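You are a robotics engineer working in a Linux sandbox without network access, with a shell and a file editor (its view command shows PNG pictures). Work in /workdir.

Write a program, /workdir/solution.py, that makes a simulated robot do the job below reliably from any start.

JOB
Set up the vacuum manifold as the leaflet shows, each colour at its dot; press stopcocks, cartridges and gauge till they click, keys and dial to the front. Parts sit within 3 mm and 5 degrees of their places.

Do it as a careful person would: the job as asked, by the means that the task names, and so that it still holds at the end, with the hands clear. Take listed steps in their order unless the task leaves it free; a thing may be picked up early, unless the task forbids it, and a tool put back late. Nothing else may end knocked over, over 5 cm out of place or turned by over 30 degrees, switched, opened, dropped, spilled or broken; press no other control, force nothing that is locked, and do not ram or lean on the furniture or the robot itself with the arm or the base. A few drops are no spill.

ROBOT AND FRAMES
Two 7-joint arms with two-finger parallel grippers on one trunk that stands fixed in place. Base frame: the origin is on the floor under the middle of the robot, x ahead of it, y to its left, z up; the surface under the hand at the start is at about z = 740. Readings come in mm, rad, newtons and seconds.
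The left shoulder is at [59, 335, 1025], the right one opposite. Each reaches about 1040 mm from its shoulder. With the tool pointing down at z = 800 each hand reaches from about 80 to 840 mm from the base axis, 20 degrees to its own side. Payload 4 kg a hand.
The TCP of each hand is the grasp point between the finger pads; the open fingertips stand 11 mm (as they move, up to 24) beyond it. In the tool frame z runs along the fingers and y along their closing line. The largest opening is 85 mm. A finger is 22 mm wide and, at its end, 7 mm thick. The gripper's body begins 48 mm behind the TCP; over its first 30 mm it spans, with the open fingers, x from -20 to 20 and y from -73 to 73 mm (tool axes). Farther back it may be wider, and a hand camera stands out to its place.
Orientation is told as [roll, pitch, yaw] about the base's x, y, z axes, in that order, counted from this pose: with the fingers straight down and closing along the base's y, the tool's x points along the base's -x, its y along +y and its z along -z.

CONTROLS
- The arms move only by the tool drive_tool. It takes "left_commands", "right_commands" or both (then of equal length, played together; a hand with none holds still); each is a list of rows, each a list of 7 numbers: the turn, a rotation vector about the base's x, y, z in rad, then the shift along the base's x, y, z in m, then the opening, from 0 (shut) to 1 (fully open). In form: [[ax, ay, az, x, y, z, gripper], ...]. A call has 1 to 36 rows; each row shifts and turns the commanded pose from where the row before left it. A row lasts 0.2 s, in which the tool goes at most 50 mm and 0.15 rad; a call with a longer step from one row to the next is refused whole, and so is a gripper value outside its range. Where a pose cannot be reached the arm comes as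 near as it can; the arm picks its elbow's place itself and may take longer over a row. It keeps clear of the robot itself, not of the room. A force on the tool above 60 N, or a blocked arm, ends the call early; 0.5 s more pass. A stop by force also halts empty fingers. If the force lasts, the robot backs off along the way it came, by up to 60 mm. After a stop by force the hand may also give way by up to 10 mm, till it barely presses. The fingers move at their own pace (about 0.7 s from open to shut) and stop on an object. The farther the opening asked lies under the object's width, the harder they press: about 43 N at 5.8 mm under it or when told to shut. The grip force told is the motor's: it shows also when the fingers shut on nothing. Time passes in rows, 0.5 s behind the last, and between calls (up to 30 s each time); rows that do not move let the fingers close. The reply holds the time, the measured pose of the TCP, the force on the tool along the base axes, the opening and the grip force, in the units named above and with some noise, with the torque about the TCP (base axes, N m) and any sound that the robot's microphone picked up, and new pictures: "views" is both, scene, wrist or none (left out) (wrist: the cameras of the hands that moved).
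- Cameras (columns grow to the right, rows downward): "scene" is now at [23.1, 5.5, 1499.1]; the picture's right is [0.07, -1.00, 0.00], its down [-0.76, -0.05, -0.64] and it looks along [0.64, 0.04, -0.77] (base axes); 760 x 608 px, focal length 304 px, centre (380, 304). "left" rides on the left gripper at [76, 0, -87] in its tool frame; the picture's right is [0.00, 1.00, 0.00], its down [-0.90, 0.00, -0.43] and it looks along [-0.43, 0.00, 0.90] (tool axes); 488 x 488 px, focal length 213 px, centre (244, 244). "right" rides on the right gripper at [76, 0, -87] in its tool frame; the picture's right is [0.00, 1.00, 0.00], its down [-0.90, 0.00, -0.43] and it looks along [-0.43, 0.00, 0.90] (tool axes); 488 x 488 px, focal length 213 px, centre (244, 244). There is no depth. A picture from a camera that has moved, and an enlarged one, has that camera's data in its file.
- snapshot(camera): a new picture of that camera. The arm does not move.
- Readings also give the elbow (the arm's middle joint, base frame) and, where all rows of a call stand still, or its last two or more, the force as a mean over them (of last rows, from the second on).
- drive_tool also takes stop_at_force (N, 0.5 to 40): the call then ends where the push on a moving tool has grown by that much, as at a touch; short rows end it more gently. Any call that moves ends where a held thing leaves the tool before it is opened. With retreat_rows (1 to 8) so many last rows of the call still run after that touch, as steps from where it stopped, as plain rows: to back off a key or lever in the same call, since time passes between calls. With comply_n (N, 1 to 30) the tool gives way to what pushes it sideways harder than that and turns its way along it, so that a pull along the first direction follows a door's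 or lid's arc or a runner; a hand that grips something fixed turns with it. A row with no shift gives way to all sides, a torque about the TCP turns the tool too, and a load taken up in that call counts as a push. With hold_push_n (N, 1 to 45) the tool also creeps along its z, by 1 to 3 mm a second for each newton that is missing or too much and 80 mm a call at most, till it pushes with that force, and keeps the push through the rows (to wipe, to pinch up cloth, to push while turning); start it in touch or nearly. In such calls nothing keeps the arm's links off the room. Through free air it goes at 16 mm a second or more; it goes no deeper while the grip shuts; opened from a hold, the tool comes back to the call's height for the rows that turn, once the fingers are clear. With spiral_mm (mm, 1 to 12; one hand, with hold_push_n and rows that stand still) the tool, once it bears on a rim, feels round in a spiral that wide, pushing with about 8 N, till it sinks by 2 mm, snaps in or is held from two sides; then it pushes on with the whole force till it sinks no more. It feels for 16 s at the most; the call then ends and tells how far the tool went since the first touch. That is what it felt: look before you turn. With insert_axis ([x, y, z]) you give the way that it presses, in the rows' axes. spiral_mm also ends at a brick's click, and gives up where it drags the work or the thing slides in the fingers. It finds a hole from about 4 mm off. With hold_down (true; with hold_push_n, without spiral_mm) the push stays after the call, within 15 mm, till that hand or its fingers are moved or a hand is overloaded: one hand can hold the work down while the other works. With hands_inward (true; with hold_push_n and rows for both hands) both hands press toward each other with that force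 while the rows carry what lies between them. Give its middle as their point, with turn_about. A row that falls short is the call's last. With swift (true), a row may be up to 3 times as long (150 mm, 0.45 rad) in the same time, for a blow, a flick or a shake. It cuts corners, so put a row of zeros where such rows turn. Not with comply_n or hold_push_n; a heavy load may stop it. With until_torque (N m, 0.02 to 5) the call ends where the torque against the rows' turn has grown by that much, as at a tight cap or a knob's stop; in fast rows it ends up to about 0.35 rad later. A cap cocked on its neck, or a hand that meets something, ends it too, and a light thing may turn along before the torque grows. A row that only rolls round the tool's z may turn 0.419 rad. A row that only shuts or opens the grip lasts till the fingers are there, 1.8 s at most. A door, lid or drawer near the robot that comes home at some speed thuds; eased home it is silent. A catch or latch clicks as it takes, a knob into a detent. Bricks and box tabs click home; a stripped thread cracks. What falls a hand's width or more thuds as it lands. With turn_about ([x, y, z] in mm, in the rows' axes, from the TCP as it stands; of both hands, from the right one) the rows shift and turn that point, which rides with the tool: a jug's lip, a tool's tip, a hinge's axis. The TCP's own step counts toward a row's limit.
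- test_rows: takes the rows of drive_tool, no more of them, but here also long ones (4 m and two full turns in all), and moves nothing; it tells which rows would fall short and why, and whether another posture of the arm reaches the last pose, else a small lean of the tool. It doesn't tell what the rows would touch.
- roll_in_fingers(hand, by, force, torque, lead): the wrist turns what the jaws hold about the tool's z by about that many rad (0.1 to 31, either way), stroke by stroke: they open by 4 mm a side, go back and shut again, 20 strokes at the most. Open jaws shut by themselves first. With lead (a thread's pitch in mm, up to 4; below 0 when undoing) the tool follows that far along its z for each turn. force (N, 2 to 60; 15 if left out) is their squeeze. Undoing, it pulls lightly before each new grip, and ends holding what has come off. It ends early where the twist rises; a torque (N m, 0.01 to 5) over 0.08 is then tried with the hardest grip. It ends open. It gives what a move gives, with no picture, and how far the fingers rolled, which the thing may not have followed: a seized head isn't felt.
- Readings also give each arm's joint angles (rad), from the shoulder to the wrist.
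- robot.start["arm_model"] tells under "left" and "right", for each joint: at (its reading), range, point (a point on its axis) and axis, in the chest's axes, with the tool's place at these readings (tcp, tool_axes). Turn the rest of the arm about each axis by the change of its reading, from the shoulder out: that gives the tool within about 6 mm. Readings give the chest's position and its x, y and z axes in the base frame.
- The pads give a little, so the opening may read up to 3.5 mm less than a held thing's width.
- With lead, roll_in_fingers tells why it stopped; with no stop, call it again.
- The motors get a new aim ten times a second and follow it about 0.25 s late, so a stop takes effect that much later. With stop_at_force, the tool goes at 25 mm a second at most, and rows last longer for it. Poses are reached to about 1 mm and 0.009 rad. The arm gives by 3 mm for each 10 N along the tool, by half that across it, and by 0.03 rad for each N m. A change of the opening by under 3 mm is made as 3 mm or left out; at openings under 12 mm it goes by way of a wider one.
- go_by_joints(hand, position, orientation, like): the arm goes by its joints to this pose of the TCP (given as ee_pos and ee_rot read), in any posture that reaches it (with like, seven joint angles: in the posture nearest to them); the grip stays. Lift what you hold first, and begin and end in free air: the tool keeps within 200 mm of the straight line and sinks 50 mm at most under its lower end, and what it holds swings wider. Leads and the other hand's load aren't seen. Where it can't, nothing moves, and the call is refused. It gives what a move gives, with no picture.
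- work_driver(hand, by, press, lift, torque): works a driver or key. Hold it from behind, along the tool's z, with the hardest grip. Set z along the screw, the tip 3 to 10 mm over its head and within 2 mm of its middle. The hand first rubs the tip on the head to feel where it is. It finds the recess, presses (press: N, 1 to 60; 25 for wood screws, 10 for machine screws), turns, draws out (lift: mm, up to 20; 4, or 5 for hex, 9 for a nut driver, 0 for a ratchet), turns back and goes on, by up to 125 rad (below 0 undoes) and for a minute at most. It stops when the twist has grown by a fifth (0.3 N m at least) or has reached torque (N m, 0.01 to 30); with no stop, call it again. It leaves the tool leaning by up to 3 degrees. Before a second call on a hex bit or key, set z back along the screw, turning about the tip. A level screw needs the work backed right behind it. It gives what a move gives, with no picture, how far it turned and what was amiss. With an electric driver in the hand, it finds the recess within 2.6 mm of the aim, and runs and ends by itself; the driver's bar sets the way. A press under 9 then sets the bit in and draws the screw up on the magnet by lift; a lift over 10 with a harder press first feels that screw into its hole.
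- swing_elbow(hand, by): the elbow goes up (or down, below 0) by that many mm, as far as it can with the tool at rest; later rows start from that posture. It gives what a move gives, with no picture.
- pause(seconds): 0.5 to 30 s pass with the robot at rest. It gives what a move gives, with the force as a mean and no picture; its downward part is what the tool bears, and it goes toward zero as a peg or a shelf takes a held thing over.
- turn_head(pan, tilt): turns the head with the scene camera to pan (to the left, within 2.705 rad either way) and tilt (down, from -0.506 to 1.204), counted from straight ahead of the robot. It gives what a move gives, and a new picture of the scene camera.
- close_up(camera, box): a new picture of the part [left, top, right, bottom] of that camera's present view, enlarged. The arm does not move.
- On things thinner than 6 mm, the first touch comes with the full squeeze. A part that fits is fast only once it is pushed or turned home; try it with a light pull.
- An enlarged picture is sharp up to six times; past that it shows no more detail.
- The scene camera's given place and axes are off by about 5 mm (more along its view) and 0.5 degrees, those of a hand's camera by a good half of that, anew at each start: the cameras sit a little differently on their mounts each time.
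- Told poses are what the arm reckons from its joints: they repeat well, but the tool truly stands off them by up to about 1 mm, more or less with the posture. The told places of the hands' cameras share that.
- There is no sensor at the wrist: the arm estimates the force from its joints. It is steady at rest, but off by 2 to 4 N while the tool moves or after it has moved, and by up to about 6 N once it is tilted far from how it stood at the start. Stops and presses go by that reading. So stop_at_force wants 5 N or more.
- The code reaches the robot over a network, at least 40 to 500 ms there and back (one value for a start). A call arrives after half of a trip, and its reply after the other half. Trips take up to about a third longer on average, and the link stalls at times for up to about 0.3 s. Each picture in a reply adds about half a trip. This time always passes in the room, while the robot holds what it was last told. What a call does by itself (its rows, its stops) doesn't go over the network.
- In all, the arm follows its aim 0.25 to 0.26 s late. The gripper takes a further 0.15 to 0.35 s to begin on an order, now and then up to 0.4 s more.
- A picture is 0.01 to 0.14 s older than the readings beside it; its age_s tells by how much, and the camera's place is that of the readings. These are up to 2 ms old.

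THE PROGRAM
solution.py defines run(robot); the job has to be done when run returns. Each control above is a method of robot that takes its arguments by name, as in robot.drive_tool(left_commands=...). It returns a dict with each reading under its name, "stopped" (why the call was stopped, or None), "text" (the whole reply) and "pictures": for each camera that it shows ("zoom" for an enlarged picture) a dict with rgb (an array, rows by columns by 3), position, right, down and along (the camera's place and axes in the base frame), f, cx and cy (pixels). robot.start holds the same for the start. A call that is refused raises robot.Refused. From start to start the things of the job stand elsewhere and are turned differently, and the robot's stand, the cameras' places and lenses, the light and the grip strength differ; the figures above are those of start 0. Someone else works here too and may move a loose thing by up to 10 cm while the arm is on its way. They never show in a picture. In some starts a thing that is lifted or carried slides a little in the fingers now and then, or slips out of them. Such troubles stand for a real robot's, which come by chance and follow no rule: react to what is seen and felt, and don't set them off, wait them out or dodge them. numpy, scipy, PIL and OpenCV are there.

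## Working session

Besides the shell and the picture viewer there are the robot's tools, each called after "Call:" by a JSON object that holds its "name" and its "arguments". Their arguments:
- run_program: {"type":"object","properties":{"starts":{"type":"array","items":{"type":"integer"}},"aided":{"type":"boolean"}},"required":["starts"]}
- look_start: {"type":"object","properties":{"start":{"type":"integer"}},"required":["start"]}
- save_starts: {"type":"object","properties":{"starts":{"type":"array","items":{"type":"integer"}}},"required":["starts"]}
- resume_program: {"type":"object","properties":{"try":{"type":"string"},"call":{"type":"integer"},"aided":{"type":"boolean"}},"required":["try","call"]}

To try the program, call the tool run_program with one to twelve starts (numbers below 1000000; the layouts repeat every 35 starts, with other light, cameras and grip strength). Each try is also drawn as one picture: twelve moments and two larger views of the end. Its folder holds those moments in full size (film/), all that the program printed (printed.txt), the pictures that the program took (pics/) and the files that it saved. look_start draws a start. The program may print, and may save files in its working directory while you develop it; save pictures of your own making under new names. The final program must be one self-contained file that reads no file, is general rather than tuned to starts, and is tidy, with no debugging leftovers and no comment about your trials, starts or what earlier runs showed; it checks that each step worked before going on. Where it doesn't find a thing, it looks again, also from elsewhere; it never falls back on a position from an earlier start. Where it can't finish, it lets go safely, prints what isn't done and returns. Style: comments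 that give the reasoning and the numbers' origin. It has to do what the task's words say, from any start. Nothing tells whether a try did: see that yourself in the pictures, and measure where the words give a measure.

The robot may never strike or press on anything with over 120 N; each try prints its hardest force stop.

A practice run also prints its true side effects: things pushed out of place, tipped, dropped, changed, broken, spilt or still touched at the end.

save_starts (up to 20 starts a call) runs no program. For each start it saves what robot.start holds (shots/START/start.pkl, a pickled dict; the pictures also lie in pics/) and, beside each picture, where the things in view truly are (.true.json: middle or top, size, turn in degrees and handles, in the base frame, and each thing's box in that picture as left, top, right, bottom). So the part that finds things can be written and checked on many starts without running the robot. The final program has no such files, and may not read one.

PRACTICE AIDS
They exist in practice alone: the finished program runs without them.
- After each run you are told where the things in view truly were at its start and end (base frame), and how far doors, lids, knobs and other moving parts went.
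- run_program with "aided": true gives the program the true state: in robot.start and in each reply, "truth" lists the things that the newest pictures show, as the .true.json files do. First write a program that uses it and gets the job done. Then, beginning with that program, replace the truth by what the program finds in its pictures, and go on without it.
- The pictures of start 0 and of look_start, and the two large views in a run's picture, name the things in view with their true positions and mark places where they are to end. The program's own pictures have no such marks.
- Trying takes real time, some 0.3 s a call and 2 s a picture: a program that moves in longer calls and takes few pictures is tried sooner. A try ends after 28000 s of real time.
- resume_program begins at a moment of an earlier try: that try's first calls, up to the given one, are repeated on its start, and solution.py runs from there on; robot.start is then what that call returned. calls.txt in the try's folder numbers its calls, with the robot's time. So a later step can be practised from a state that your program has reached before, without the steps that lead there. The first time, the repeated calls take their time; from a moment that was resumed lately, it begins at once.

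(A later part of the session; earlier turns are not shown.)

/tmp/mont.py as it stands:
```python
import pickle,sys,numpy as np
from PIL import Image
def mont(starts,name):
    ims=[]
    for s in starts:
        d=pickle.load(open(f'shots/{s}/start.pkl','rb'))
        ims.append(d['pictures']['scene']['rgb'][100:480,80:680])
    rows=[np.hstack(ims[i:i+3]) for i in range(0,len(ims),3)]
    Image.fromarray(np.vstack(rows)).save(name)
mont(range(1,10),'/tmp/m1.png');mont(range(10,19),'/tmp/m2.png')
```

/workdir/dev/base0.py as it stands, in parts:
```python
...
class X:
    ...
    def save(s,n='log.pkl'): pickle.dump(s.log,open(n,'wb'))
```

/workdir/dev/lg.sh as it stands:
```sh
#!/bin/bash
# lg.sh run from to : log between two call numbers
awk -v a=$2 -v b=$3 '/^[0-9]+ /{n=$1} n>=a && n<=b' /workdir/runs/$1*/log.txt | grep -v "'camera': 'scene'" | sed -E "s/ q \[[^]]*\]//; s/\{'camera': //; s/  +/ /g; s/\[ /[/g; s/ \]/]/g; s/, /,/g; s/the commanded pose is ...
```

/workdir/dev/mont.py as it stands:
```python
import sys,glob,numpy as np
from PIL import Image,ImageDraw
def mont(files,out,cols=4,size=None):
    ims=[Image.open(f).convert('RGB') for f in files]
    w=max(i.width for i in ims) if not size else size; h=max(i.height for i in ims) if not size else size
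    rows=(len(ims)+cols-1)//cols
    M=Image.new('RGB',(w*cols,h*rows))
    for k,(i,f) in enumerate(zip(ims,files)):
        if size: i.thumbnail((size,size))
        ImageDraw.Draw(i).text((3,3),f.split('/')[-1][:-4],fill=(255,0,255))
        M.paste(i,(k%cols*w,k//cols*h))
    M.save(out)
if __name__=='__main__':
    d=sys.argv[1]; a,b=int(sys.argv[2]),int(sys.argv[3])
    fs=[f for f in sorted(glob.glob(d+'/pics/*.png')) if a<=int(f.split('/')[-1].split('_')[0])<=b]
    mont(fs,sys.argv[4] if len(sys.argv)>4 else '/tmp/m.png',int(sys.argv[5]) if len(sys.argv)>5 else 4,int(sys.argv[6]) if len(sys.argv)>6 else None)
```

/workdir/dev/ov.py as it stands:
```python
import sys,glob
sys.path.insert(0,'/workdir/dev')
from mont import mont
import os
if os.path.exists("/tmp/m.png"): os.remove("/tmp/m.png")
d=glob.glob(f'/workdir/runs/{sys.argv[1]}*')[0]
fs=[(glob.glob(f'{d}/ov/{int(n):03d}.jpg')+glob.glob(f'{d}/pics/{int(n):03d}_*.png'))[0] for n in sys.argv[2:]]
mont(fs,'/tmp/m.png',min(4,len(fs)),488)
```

```bash
cd /workdir && for r in "3 224 236" "4 223 233"; do set -- $r; dev/lg.sh 023_start$1 $2 $3 | grep -v "search\|== plan\|close_up" | cut -c1-150; echo; done; python3 dev/ov.py 023_start3 $(dev/lg.sh 023_start3 224 232 | grep close_up | cut -d' ' -f1)
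```

```text
 fit red stopcock q0.98 d [-0.1 -0. 0.] [0. 0. -0.3] at [543.5 11.4 748.5] -88.4 | err [-1.5 0.3 -0.5] yaw -0 tilt 0/0
225 t514 l drive 7 [0. 0. -32.2] at [543.8,11.3,784.2] F [0.4,1.2,3.2] w 18.7 0.0
226 t515 l drive 1 [0. 0. 0.] at [543.8,11.3,784.6] F [0.4,1.1,3.4] w 13.6 41.3
 fit red stopcock q0.81 d [-0.3 -0.4 0.] [0. -0. -0.3] at [543.2 10.9 748.5] -88.7 | err [-1.8 -0.3 -0.5] yaw -1 tilt 0/0
 fit red stopcock q0.81 d [1. 0. 1.1] [0. -0.6 -0.1] at [544.2 10.9 749.6] -88.8 | err [-1. -0.2 0.5] yaw -1 tilt 1/0
228 t517 l drive 3 [0. 0. 12.] at [543.6,11.1,796.3] F [0.6,0.4,2.7] w 13.6 40.8
 plan left cost 0.0 width (13.6,18.5) lean 0 direct
== approach left cpu39
229 t523 l drive 27 [125.4 296.2 99.8] at [668.9,307.4,896.7] F [1.2,-2.0,1.0] w 13.6 40.8
 fit plate q0.82 d [-0.5 0.3 0.] [0. 0. 0.1] at [661.4 219.2 819.] -94.0 | err [-1.6 0.2 0.] yaw -0 tilt 0/0
 fit red stopcock q0.80 d [-0.3 0.1 -0.3] [0. 0.2 -0.1] at [668.9 307.1 861.4] -94.5 | err [-1.1 -0.5 0.3] yaw -0 tilt 0/0
 fit red stopcock q0.79 d [-0.5 0.1 -0.6] [0. 0.2 -0.1] at [668.7 307.1 861.] -94.4 | err [-1.4 -0.5 -0.] yaw -0 tilt 0/0
231 t525 l drive 3 [0. 0. -11.] at [669.2,307.5,885.2] F [1.9,-0.5,1.8] w 13.6 40.5
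 fit plate q0.77 d [0.4 0. 0.] [0. 0. 0.1] at [661.9 219.2 819.] -93.9 | err [-1.1 0.2 0.] yaw 0 tilt 0/0
 fit red stopcock q0.88 d [0.1 -0.1 -0.1] [0. 0. 0.] at [669.3 307.1 849.8] -94.4 | err [-0.8 0.4 0.7] yaw -0 tilt 0/0
 fit red stopcock q0.82 d [0. -0.1 -0.1] [0. 0. 0.1] at [669.3 307.1 849.8] -94.4 | err [-0.8 0.4 0.7] yaw -0 tilt 0/0
== enter left cpu40
233 t528 l drive 8 [0. 0. -15.7] at [668.9,307.5,880.0] F [1.5,0.2,2.0] w 13.6 40.5 stopped in row 7 (left hand): the force on the tool changed by as 
== wiggle cpu40
234 t533 l drive 18 [0. 0. -12.] at [669.9,307.3,880.7] F [-4.1,0.7,18.6] w 13.6 40.7
235 t534 l drive 2 [0. 0. 12.7] at [669.7,307.3,880.6] F [1.6,-0.3,1.4] w 13.6 40.8
236 t539 l drive 1 [0. 0. 0.] at [667.2,307.8,874.1] F [2.0,-2.1,2.3] w 13.6 40.7 the left tool went since the first touch: [-2.3,0.3,-6.7] heard: sna

223 t407 l drive 7 [0. 0. -32.] at [520.4,-21.1,784.6] F [-0.5,-1.1,0.4] w 18.4 0.1
224 t408 l drive 1 [0. 0. 0.] at [520.8,-21.5,785.7] F [-0.2,-1.3,0.7] w 13.7 47.1
 fit green stopcock q0.81 d [-0.4 0.1 0.] [0. 0. -0.7] at [520.1 -21.5 748.5] -63.3 | err [-2.4 -0.8 -0.5] yaw -0 tilt 0/0
 fit green stopcock q0.85 d [0.8 0.5 0.9] [0.3 -0.6 0.3] at [520.9 -21.1 749.4] -63.1 | err [-1.7 -0.4 0.3] yaw -0 tilt 1/0
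226 t410 l drive 3 [0. 0. 12.] at [521.0,-20.9,797.6] F [0.1,-0.3,-2.1] w 13.7 46.6
 plan left cost 0.0 width (13.6,18.5) lean 0 direct
== approach left cpu34
227 t414 l drive 18 [143.8 235.2 99.6] at [664.8,214.1,897.0] F [0.0,0.4,-1.2] w 13.7 47.1
 fit plate q0.79 d [0.1 -0.3 0.] [0. 0. -0.2] at [662.7 194.2 819.] -95.0 | err [-1.3 -0.8 0.] yaw 0 tilt 0/0
 fit plate q0.79 d [1.1 -0.3 0.] [0. 0. -0.2] at [662.7 194.2 819.] -95.0 | err [-1.3 -0.8 0.] yaw 0 tilt 0/0
 fit green stopcock q0.80 d [-0.4 -0.5 0.1] [0. 0.2 0.3] at [664.6 213.9 860.8] -94.3 | err [-1.5 0.3 0.8] yaw -0 tilt 0/0
 fit green stopcock q0.80 d [-0.6 -0.5 -0.] [0. 0.2 0.3] at [664.4 213.9 860.7] -94.4 | err [-1.6 0.3 0.6] yaw -0 tilt 0/0
229 t415 l drive 3 [0. 0. -11.] at [664.6,214.0,885.3] F [0.0,-0.7,-1.3] w 13.7 47.1
 fit plate q0.75 d [-0.2 0. 0.] [0. 0. -0.1] at [662.4 194.2 819.] -95.0 | err [-1.6 -0.8 0.] yaw -0 tilt 0/0
 fit plate q0.75 d [-1.2 -1. 0.] [0. 0. -4.6] at [662.4 194.2 819.] -95.0 | err [-1.6 -0.8 0.] yaw -0 tilt 0/0
 fit green stopcock q0.79 d [0.1 -0.2 -0.2] [-0. -0.1 -0.2] at [664.4 213.7 848.9] -94.5 | err [-1.7 0.1 0.9] yaw -0 tilt 0/0
 fit green stopcock q0.79 d [0. -0.1 -0.3] [-0. -0.2 -0.2] at [664.3 213.7 848.8] -94.5 | err [-1.8 0.1 0.7] yaw -1 tilt 0/0
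== enter left cpu35
231 t417 l drive 1 [0.5 0.6 -0.] at [664.5,213.8,885.6] F [-0.2,-0.9,-1.0] w 13.7 47.1
232 t417 l drive 1 [0.6 0.8 -0.3] at [666.0,215.0,886.2] F [0.0,-0.9,-1.1] w 13.7 47.0
233 t418 l drive 1 [-0.9 -0.4 -0.9] at [665.4,214.9,884.9] F [-0.4,-1.2,0.3] w 13.7 46.9
```

View /tmp/m.png

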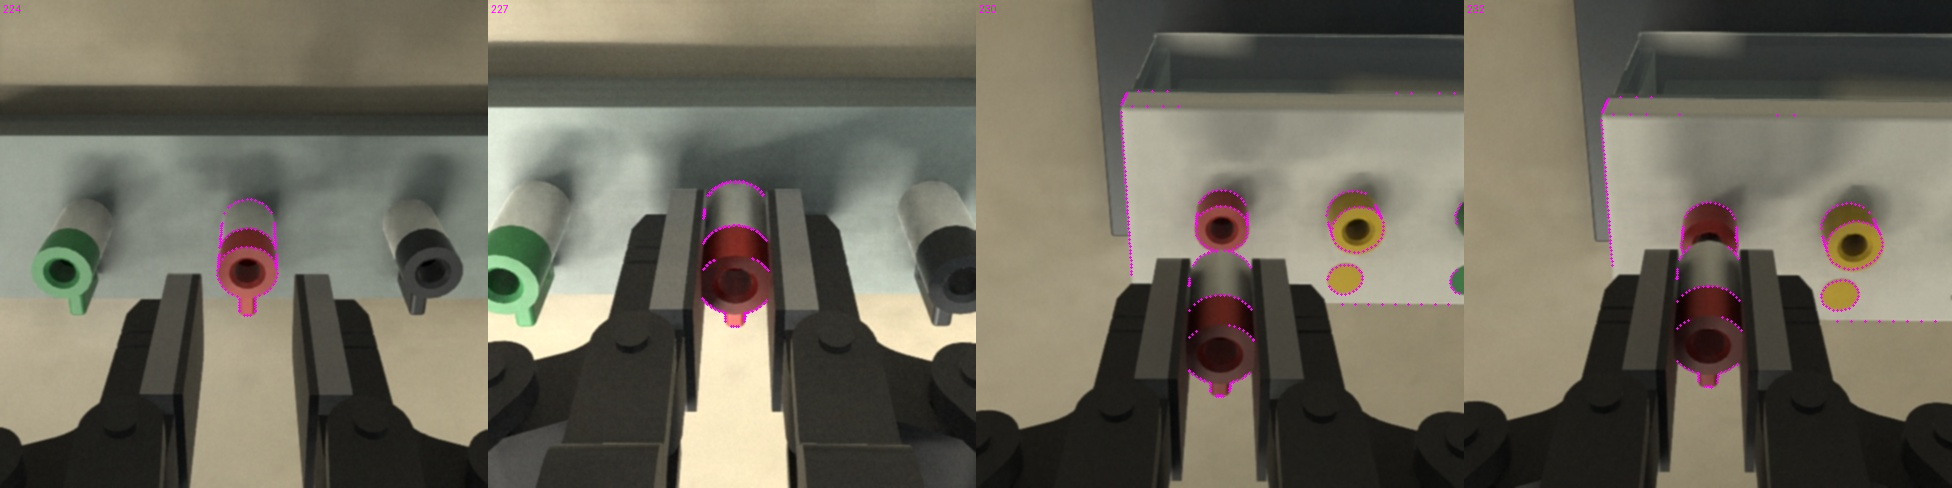

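```bash
cd /workdir && dev/lg.sh 023_start9 543 553 | grep -v "search\|== plan\|close_up" | cut -c1-150; echo; for s in 3 4 7 9; do awk '/^[0-9]+ t[0-9]+/{t=substr($2,2); if (/first touch/) {x=$0; sub(/.*first touch: /,"",x); print $1, t-p "s", x}; p=t}' runs/023_start$s/log.txt | sed 's/stopped in row 1 (.* hand): //; s/; the commanded pose is now the measured one//' | cut -c1-150; done
```

```text
 fit plate q0.86 d [-0.1 -0.7 0.] [0. 0. -0.] at [646.9 100.3 819.] -96.6 | err [0.9 -0.7 0.] yaw -1 tilt 0/0
 fit red cartridge q0.63 d [0.2 0.1 0.2] [-0. -0. 0.] at [656.5 190.5 873.6] 83.6 | err [0.7 0.6 2.6] yaw 0 tilt 0/1
 fit red cartridge q0.62 d [0.2 0. 0.3] [-0.1 -0. 0.] at [656.5 190.5 873.6] 83.6 | err [0.7 0.6 2.6] yaw 0 tilt 0/1
== enter left cpu61
544 t1035 l drive 1 [-0.1 -1.3 -1.2] at [655.3,201.8,910.8] F [0.1,0.1,-0.5] w 15.9 36.0
545 t1036 l drive 1 [-0.3 1.2 -1.1] at [655.3,201.9,910.3] F [1.6,-1.6,1.1] w 15.9 35.8
546 t1037 l drive 1 [-0.3 1.1 -0.6] at [655.3,201.9,910.2] F [1.8,-2.4,2.2] w 15.9 35.5
547 t1039 l drive 8 [0. 0. -15.5] at [655.0,202.1,908.2] F [0.9,-1.0,0.1] w 15.9 35.7 stopped in row 6 (left hand): the force on the tool changed by a
== wiggle cpu61
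548 t1043 l drive 18 [0. 0. -12.] at [655.3,202.4,906.5] F [-2.0,-0.7,16.3] w 15.9 36.6
549 t1044 l drive 2 [0. 0. 10.3] at [655.2,202.2,906.6] F [2.3,-2.8,0.4] w 15.9 35.7
550 t1061 l drive 1 [0. 0. 0.] at [656.8,201.1,906.1] F [0.0,4.7,6.4] w 15.9 35.5 the left tool went since the first touch: [1.6,-1.1,-0.3]
551 t1062 l drive 1 [0. 0. 2.6] at [656.3,199.4,906.3] F [1.9,4.0,3.2] w 15.9 35.5
552 t1063 l drive 2 [0. 0. 12.] at [655.4,197.5,915.4] F [1.1,2.2,-3.0] w 15.9 35.6
>>> the red cartridge does not go in
 plan left cost 1.8 width (15,27) lean 51 direct
== approach left cpu61
553 t1065 l drive 6 [-0.4 5.5 34.3] at [654.9,202.7,950.6] F [1.9,2.0,-2.4] w 15.9 35.7

67 5s [-0.4, 1.0, -13.9] it sank and bears again, or is held from two sides
160 18s [0.1, 2.1, -3.1]
172 18s [0.6, 3.2, -3.6]
181 17s [-0.3, 0.6, 0.0]
236 5s [-2.3, 0.3, -6.7] heard: snap it sank and bears again, or is held from two sides
258 17s [-2.5, 1.0, -4.6]
340 6s [-3.7, 1.4, -7.5] it sank and bears again, or is held from two sides
359 5s [-2.0, -1.9, -5.4] it sank and bears again, or is held from two sides
418 9s [-6.7, 1.4, -8.3] it sank and bears again, or is held from two sides
453 18s [-0.5, -0.3, 0.0]
463 18s [0.8, -0.2, 0.0]
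476 17s [-0.7, -0.2, 0.0]
489 17s [4.7, 0.5, 1.0]
504 17s [1.6, -0.9, -0.8]
518 18s [3.7, 0.8, 1.0]
63 5s [-0.2, 1.4, -13.9] it sank and bears again, or is held from two sides
206 5s [-1.5, 0.1, -5.1] it sank and bears again, or is held from two sides
237 17s [-2.8, -0.3, -4.6]
325 4s [-2.6, -4.0, -7.6] it sank and bears again, or is held from two sides
46 4s [-1.3, -0.7, -13.8] it sank and bears again, or is held from two sides
383 17s [-1.6, 1.2, -3.0]
246 5s [-1.6, -2.0, -6.3] heard: snap it sank and bears again, or is held from two sides
384 18s [1.6, 3.4, -4.2]
513 17s [-1.2, -1.1, -0.3]
550 17s [1.6, -1.1, -0.3]
```

```bash
cd /workdir && dev/lg.sh 023_start17 10 14 | grep -E "rack|cartr" | head -16; python3 - <<'E'
from PIL import Image
Image.open('/workdir/runs/023_start17/ov/011.jpg' if __import__('os').path.exists('/workdir/runs/023_start17/ov/011.jpg') else sorted(__import__('glob').glob('/workdir/runs/023_start17/ov/*.jpg'))[0]).crop((900,100,2100,1000)).resize((900,675)).save('/tmp/m.png')
E
```

```text
 search rack 15971 0.73 [548. -193. 740.]
 fit rack q0.77 d [-2.4 -1. 0.] [0. 0. 1.4] at [545.6 -194. 740.] -85.6 
 search rack 15554 0.70 [628. -179. 740.]
 fit rack q0.35 d [0.7 1.5 0.] [0. 0. -0.6] at [628.7 -177.5 740.] 89.4 
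 search rack 4859 0.10 [618. 598. 740.]
```

View /tmp/m.png

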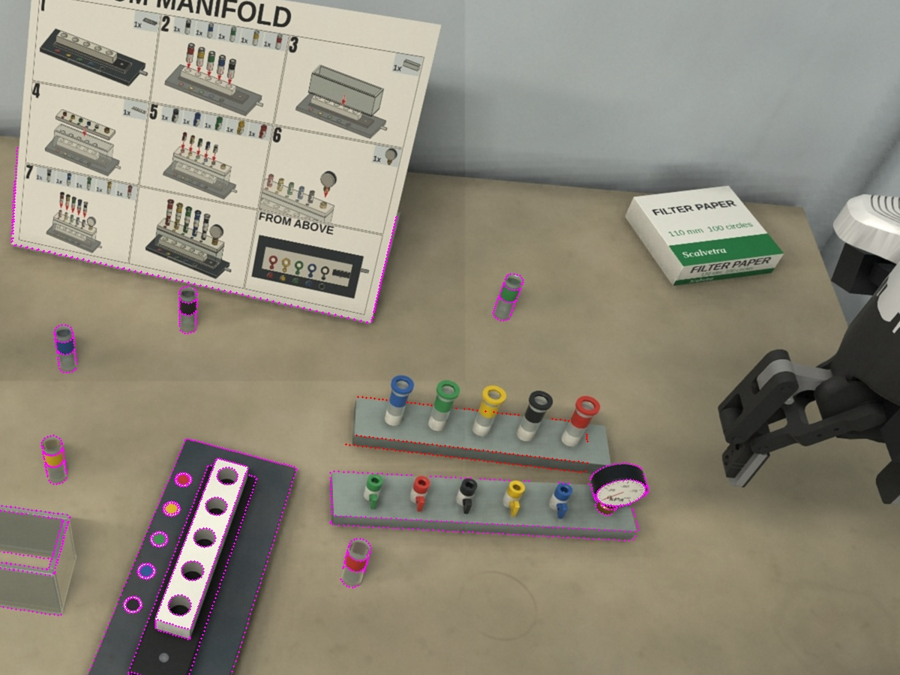

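```bash
cd /workdir; wc -l src/*.py dev/*.py; cat src/a_geometry.py src/b_models.py
```

```text
   219 src/a_geometry.py
   168 src/b_models.py
   306 src/c_vision.py
   186 src/d_plan.py
   172 src/e_hand.py
   292 src/f_room.py
   326 src/g_job.py
    48 dev/base0.py
    28 dev/base1.py
    29 dev/bench.py
    16 dev/data.py
    84 dev/debug.py
    25 dev/dimfit.py
    63 dev/dims.py
    33 dev/dims2.py
   111 dev/eng0.py
    15 dev/gaugepos.py
    20 dev/layouts.py
    29 dev/lib.py
    18 dev/meas.py
    16 dev/mont.py
     8 dev/ov.py
    20 dev/presses.py
    39 dev/rackdims.py
    21 dev/slides.py
    10 dev/sub.py
    12 dev/t1.py
    42 dev/t2.py
    26 dev/t3.py
    14 dev/t4.py
    33 dev/tplan.py
  2429 total
import itertools
from collections import namedtuple
from functools import lru_cache

import cv2
import numpy as np
from scipy.optimize import linear_sum_assignment
from scipy.spatial.transform import Rotation

# ------------------------------------------------------------------ geometry
# Lengths are in mm; a pose is a 4 x 4 matrix, or a stack of them.

X, Y, Z = np.eye(3)
rad = np.radians


def pose(shift=(0, 0, 0), turn=(0, 0, 0)):
    """The pose with this origin and this rotation vector."""
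    shift, turn = np.broadcast_arrays(np.asarray(shift, float), np.asarray(turn, float))
    out = np.zeros(shift.shape[:-1] + (4, 4))
    rotation = Rotation.from_rotvec(turn.reshape(-1, 3).copy()).as_matrix()
    out[..., :3, :3] = rotation.reshape(shift.shape + (3,))
    out[..., :3, 3] = shift
    out[..., 3, 3] = 1
    return out


def spin(angle, axis=Z):
    return pose(turn=np.multiply.outer(angle, axis))


def origin(at):
    return at[..., :3, 3]


def rotvec(at):
    return Rotation.from_matrix(at[..., :3, :3]).as_rotvec()


def heading(at):
    return np.arctan2(at[..., 1, 0], at[..., 0, 0])


def attitude(at):
    """The pose's rotation alone."""
    return pose(-origin(at)) @ at


def tilt(at):
    return np.arccos(np.clip(at[..., 2, 2], -1, 1))


def carry(at, points):
    return np.asarray(points, float) @ at[..., :3, :3].swapaxes(-1, -2) + (
        origin(at) if at.ndim == 2 else origin(at)[..., None, :])


def raised(at, height):
    return pose(np.multiply.outer(height, Z)) @ at


def norm(v):
    return np.linalg.norm(v, axis=-1)


def unit(v):
    return v / np.maximum(norm(v), 1e-12)[..., None]


def dot(a, b):
    return (a * b).sum(-1)


def wrapped(angle):
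    return (angle + np.pi) % (2 * np.pi) - np.pi


def circle(count):
    return np.arange(count) * 2 * np.pi / count


inv = np.linalg.inv

# Paints as they look on a level surface once the table is balanced to its own value.
PAINTS = {
    'table': (150, 140, 115), 'red': (180, 45, 40), 'yellow': (195, 155, 25),
    'green': (50, 125, 70), 'blue': (45, 80, 150), 'black': (38, 38, 38),
    'white': (205, 203, 195), 'slate': (62, 66, 72), 'grey': (120, 132, 130),
    'glass': (120, 142, 146), 'frost': (135, 138, 128), 'brass': (150, 110, 25),
    'hole': (70, 70, 68), 'hand': (45, 44, 42), 'any': (128, 128, 128)}
PAINT = {name: i for i, name in enumerate(PAINTS)}
RGB = np.array(list(PAINTS.values()), float)


class Shape:
    """A union of boxes and cylinders (along their own z), each with a paint."""

    def __init__(self, at, half, round_, paint):
        self.at, self.half, self.round, self.paint = at, half, round_, paint

    def __add__(self, other):
        return Shape(*(np.concatenate(pair) for pair in zip(self.fields(), other.fields())))

    def __getitem__(self, which):
        return Shape(*(field[which] for field in self.fields()))

    def fields(self):
        return self.at, self.half, self.round, self.paint

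    def moved(self, by):
        return Shape(by @ self.at, self.half, self.round, self.paint)

    def corners(self):
        """For each solid 32 points whose hull it fills."""
        a = np.arange(0.5, 32) * np.pi / 8
        drum = np.c_[np.cos(a), np.sin(a), np.repeat((-1, 1), 16)]
        unit_solids = np.where(self.round[:, None, None], drum, np.sign(drum))
        return carry(self.at, unit_solids * self.half[:, None])

    def distance(self, points):
        """Signed distance of each solid (rows) from each point (columns)."""
        q = abs((points - origin(self.at)[:, None]) @ self.at[:, :3, :3])
        radial = np.hypot(q[self.round, :, 0], q[self.round, :, 1])
        q[self.round, :, 0], q[self.round, :, 1] = radial, -np.inf
        q -= self.half[:, None]
        return norm(np.maximum(q, 0)) + np.minimum(q.max(-1), 0)

    def cast(self, eye, rays):
        """Depth, paint and expected colour of what each ray meets first."""
        axes = self.at[:, :3, :3]
        start = (eye - origin(self.at))[:, None] @ axes
        way = rays @ axes + 1e-12
        a, b = (-self.half[:, None] - start) / way, (self.half[:, None] - start) / way
        enter, leave = np.minimum(a, b), np.maximum(a, b)
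        s, w = start[self.round, :, :2], way[self.round, :, :2]
        middle = -dot(s, w) / dot(w, w)
        chord = middle ** 2 - (dot(s, s) - self.half[self.round, :1] ** 2) / dot(w, w)
        root = np.sqrt(np.maximum(chord, 0))
        enter[self.round, :, :2] = np.where(chord > 0, middle - root, np.inf)[..., None]
        leave[self.round, :, :2] = (middle + root)[..., None]
        depth = enter.max(-1)
        depth[(depth > leave.min(-1)) | (depth < 0)] = np.inf
        glass = self.paint == PAINT['glass']
        opaque = np.where(glass[:, None], np.inf, depth)
        ray, first = np.arange(len(rays)), opaque.argmin(0)
        hit = np.isfinite(opaque[first, ray])
        face = enter[first, ray].argmax(-1)
        # The light comes from above: upright faces are about 30 % darker.
        level = abs(axes[first, 2, face]) * (~self.round[first] | (face == 2))
        colour = np.where(hit[:, None], RGB[self.paint[first]] * (0.7 + 0.3 * level)[:, None],
                          RGB[PAINT['table']])
        # Each pane lets about two thirds of what is behind it through.
        panes = (depth[glass] < opaque[first, ray]).sum(0)
        colour += (1 - 0.67 ** panes)[:, None] * (RGB[PAINT['glass']] - colour)
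        paint = np.where(hit, self.paint[first], np.where(panes, PAINT['glass'], PAINT['table']))
        return np.where(hit, opaque[first, ray], depth.min(0)), paint, colour

    def outline(self, eye, step):
        """Points about `step` apart on all edges and silhouettes, their directions, and the
        radius with which the surface curves away from each."""
        points, ways, curves = [], [], []
        for at, half, round_, _ in zip(*self.fields()):
            lines = []
            if round_:
                count = int(np.clip(2 * np.pi * half[0] / step, 16, 90))
                a = circle(count)
                for z in (1, -1) if half[2] > 0.3 else (1,):
                    points.append(carry(at, np.c_[np.cos(a), np.sin(a), z + 0 * a] * half))
                    ways.append(np.c_[-np.sin(a), np.cos(a), 0 * a] @ at[:3, :3].T)
                    curves += [0] * count
                ex, ey, _ = (eye - origin(at)) @ at[:3, :3]
                wide = np.arccos(min(1, half[0] / max(np.hypot(ex, ey), 1e-9)))
                for a in np.arctan2(ey, ex) + np.array([wide, -wide]):
                    lines.append((np.array([np.cos(a), np.sin(a), 0]), 2))
            else:
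                for axis, a, b in itertools.product(range(3), (1, -1), (1, -1)):
                    lines.append((np.roll([0, a, b], axis), axis))
            for middle, axis in lines:
                count = int(min(2 * half[axis] / step, 60))
                along = np.linspace(-1, 1, 2 * count + 1)[1::2] * max(half[axis] - 1, 0)
                points.append(carry(at, middle * half + np.outer(along, np.eye(3)[axis])))
                ways.append(np.tile(at[:3, axis], (count, 1)))
                curves += [half[0] * round_] * count
        return np.vstack(points), np.vstack(ways), np.array(curves)

    def skin(self, step):
        """Points about `step` apart all over the surface."""
        points = []
        for at, half, round_, _ in zip(*self.fields()):
            ticks = [np.linspace(-1, 1, int(np.ceil(2 * h / step)) + 1) for h in half]
            q = np.stack(np.meshgrid(*ticks), -1).reshape(-1, 3)
            q = q[abs(q).max(1) == 1]
            if round_:
                q[:, :2] = unit(q[:, :2]) * abs(q[:, :2]).max(1, keepdims=True)
            points.append(carry(at, q * half))
        return np.vstack(points)


def box(xs, ys, zs, paint, round_=False):
    span = np.array([xs, ys, zs], float)
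    return Shape(pose(span.mean(1))[None], np.ptp(span, axis=1)[None] / 2,
                 np.array([round_]), np.array([PAINT[paint]]))


def rod(radius, zs, paint, x=0, y=0):
    return box((x - radius, x + radius), (y - radius, y + radius), zs, paint, round_=True)


def disc(radius, z, paint, x=0, y=0):
    return rod(radius, (z - 0.1, z + 0.05), paint, x, y)


def both(half):
    return -half, half


def union(shapes):
    return sum(shapes, box((0, 0), (0, 0), (0, 0), 'any')[:0])


# -------------------------------------------------------------------- things
# All sizes were measured on the parts. Each part has its origin under its middle (or at its
# tip), z up, and its front (dots, key, dial) toward -y.

TABLE_Z = 740
COLOURS = ('red', 'yellow', 'green', 'blue', 'black')     # the leaflet's order, from the left
STATION = {colour: -88.2 + 34 * i for i, colour in enumerate(COLOURS)}
GAUGE_STATION = 90
RACK_TOP = 15.5
SLOTS = {'stopcock': -100.2 + 42 * np.arange(5), 'gauge': [111.8],
         'cartridge': -84.0 + 42 * np.arange(5)}
# How far a part goes into its seat: the height at which a miss stops it.
ENTRY = {'vial': 18, 'chamber': 7, 'plate': 5, 'stopcock': 7, 'gauge': 8.5, 'cartridge': 7}
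PUSH_FITS = ('stopcock', 'gauge', 'cartridge')
ROUND = ('vial', 'cartridge')
LEAFLET_LEAN = rad(25)


def base_shape():
    shapes = [box(both(135), both(55), (0, 14), 'slate'),
              box(both(107.5), both(23.5), (14, 21), 'black'),
              box((-104.3, 66), both(15), (21, 39), 'white'),
              box((135, 155), (16, 24), (3, 11), 'any')]
    for colour, x in STATION.items():
        shapes += [disc(9.2, 39, 'hole', x), disc(7.9, 14.3, 'white', x, -42),
                   disc(6, 14.4, colour, x, -42)]
    return union(shapes)


def chamber_shape():
    # The rim shows about three times as strongly as a wall, so it counts as two more panes.
    return union(wall for zs in ((0, 70), (69.8, 70), (69.8, 70)) for side in (1, -1) for wall in (
        box(both(113), (24 * side, 29 * side), zs, 'glass'),
        box((108 * side, 113 * side), both(24), zs, 'glass')))


def plate_shape():
    shapes = [box(both(113), both(29), (5, 17), 'white'), box(both(107), both(23), (0, 5), 'any'),
              rod(8.6, (17, 28), 'brass', GAUGE_STATION), disc(6, 28, 'any', GAUGE_STATION)]
    for colour, x in STATION.items():
        shapes += [rod(6.5, (17, 26), colour, x), disc(4.5, 26, 'any', x),
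                   disc(4.8, 17.2, colour, x, -20.6)]
    return union(shapes)


def vial_shape(colour):
    # The thick round glass scatters what is behind it, so it looks frosted.
    return union([rod(9, (0, 27.9), 'frost'), rod(9.1, (27.9, 45.7), colour), rod(9, (45.7, 52), 'frost')])


def stopcock_shape(colour):
    return union([rod(2.9, (0, 7), 'any'), rod(6.8, (7, 23), 'white'),
                  rod(6.8, (23, 31.9), colour), disc(4.5, 31.9, 'any'),
                  box(both(2), (-16.7, -9.9), (9.3, 24.8), colour),
                  box(both(2), (-9.9, -6), (13.2, 19.8), 'any')])


def cartridge_shape(colour):
    return union([rod(2.9, (0, 7), 'any'), rod(7.5, (7, 22), 'white'), rod(7.5, (22, 36), 'frost'),
                  rod(7.8, (36, 52), colour), rod(7.5, (52, 59), 'frost'),
                  rod(10.5, (59, 62), colour), disc(6, 62, 'frost')])


def gauge_shape():
    facing_front = pose((0, 0, 43.6), (np.pi / 2, 0, 0))
    case = rod(22, both(8), 'black') + disc(20, 8, 'white')
    return union([rod(4.8, (0, 8.5), 'any'), rod(8.2, (8.5, 16.5), 'brass'),
                  rod(3.7, (16.5, 22), 'any'), case.moved(facing_front)])


def rack_shape(length):
    return box(both(length / 2), both(24.6), (0, RACK_TOP), 'grey')


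def leaflet_shape():
    # An A3 board that leans back; only its white margin is of one colour.
    margin = [box(both(211), (0, 3), (0, 10), 'white')] + [
        box((202 * side, 211 * side), (0, 3), (10, 120), 'white') for side in (1, -1)]
    print_ = box(both(202), (0, 3), (10, 120), 'any') + box(both(211), (0, 3), (120, 298), 'any')
    return union(margin + [print_]).moved(spin(-LEAFLET_LEAN, X))


def finger_reach(width):
    """How far the fingertips stand beyond the TCP: they swing on 57.5 mm links."""
    return np.sqrt(57.5 ** 2 - (width / 2 - 5.5) ** 2) - 33


def fingers_shape(width):
    tip, gap = finger_reach(width), width / 2
    return union(part for side in (1, -1) for part in (
        box(both(11), (side * gap, side * (gap + 7.5)), (tip - 38, tip), 'hand'),
        box(both(7), (side * (gap + 7.5), side * (gap + 14)), (tip - 45, tip - 6.5), 'hand')))


def wrist_shape(width):
    """The hand behind the fingers: knuckles, links, body, plug, camera, wrist."""
    tip, gap = finger_reach(width), width / 2
    knuckles = [box(both(19.5), (side * gap, side * (gap + 34)), (-60, tip - 40), 'hand')
                for side in (1, -1)]
    return union(knuckles + [
        box(both(20), both(73), (-90, tip - 62), 'hand'), rod(38, (-130, -78), 'hand'),
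        box((-56, -30), both(22), (-128, -79), 'hand'), box((62, 102), both(17), (-122, -92), 'hand'),
        box((0, 100), both(46), (-190, -130), 'hand'), rod(47, (-350, -130), 'hand')])


class Thing:
    """Something in the room. While it is not `found`, `at` is where it was last."""

    def __init__(self, kind, shape, colour=None, at=None):
        self.kind, self.shape, self.colour = kind, shape, colour
        self.name = f'{colour} {kind}' if colour else kind
        self.found, self.at = at is not None, np.eye(4) if at is None else at
        self.host = None        # what it stands in, if it is not loose
        self.home = None        # the rack's slot that it came from

    @property
    def known(self):
        return self.found and (self.host is None or self.host.known)

    @property
    def placed(self):
        return self.shape.moved(self.at)

    @property
    def middle(self):
        corners = self.shape.corners().reshape(-1, 3)
        return carry(self.at, (corners.min(0) + corners.max(0)) / 2)

    @property
    def size(self):
        return np.ptp(self.shape.corners().reshape(-1, 3), axis=0).max()

    @property
    def height(self):
        return self.shape.corners()[..., 2].max()

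    @property
    def root(self):
        return self.host.root if self.host else self

    def rests_on(self, other):
        return self is other or (self.host is not None and self.host.rests_on(other))


class Seat:
    """A place for a part: a pose in a host's frame, or on the table if there is no host.
    `turns` is the number of equally good ways round."""

    def __init__(self, host, local, turns=1, clicks=False):
        self.host, self.local, self.turns, self.clicks = host, local, turns, clicks

    @property
    def at(self):
        return self.host.at @ self.local if self.host else self.local

    @property
    def frame(self):
        """What the seat is measured by: its host, unless that is small or of glass."""
        return self.host.host if self.host and self.host.kind in ('chamber', 'stopcock') else self.host

    @property
    def poses(self):
        return self.at @ spin(circle(self.turns))

    def nearest(self, at):
        """The way round that is closest to this pose."""
        return min(self.poses, key=lambda goal: norm(rotvec(inv(goal) @ at)))
```

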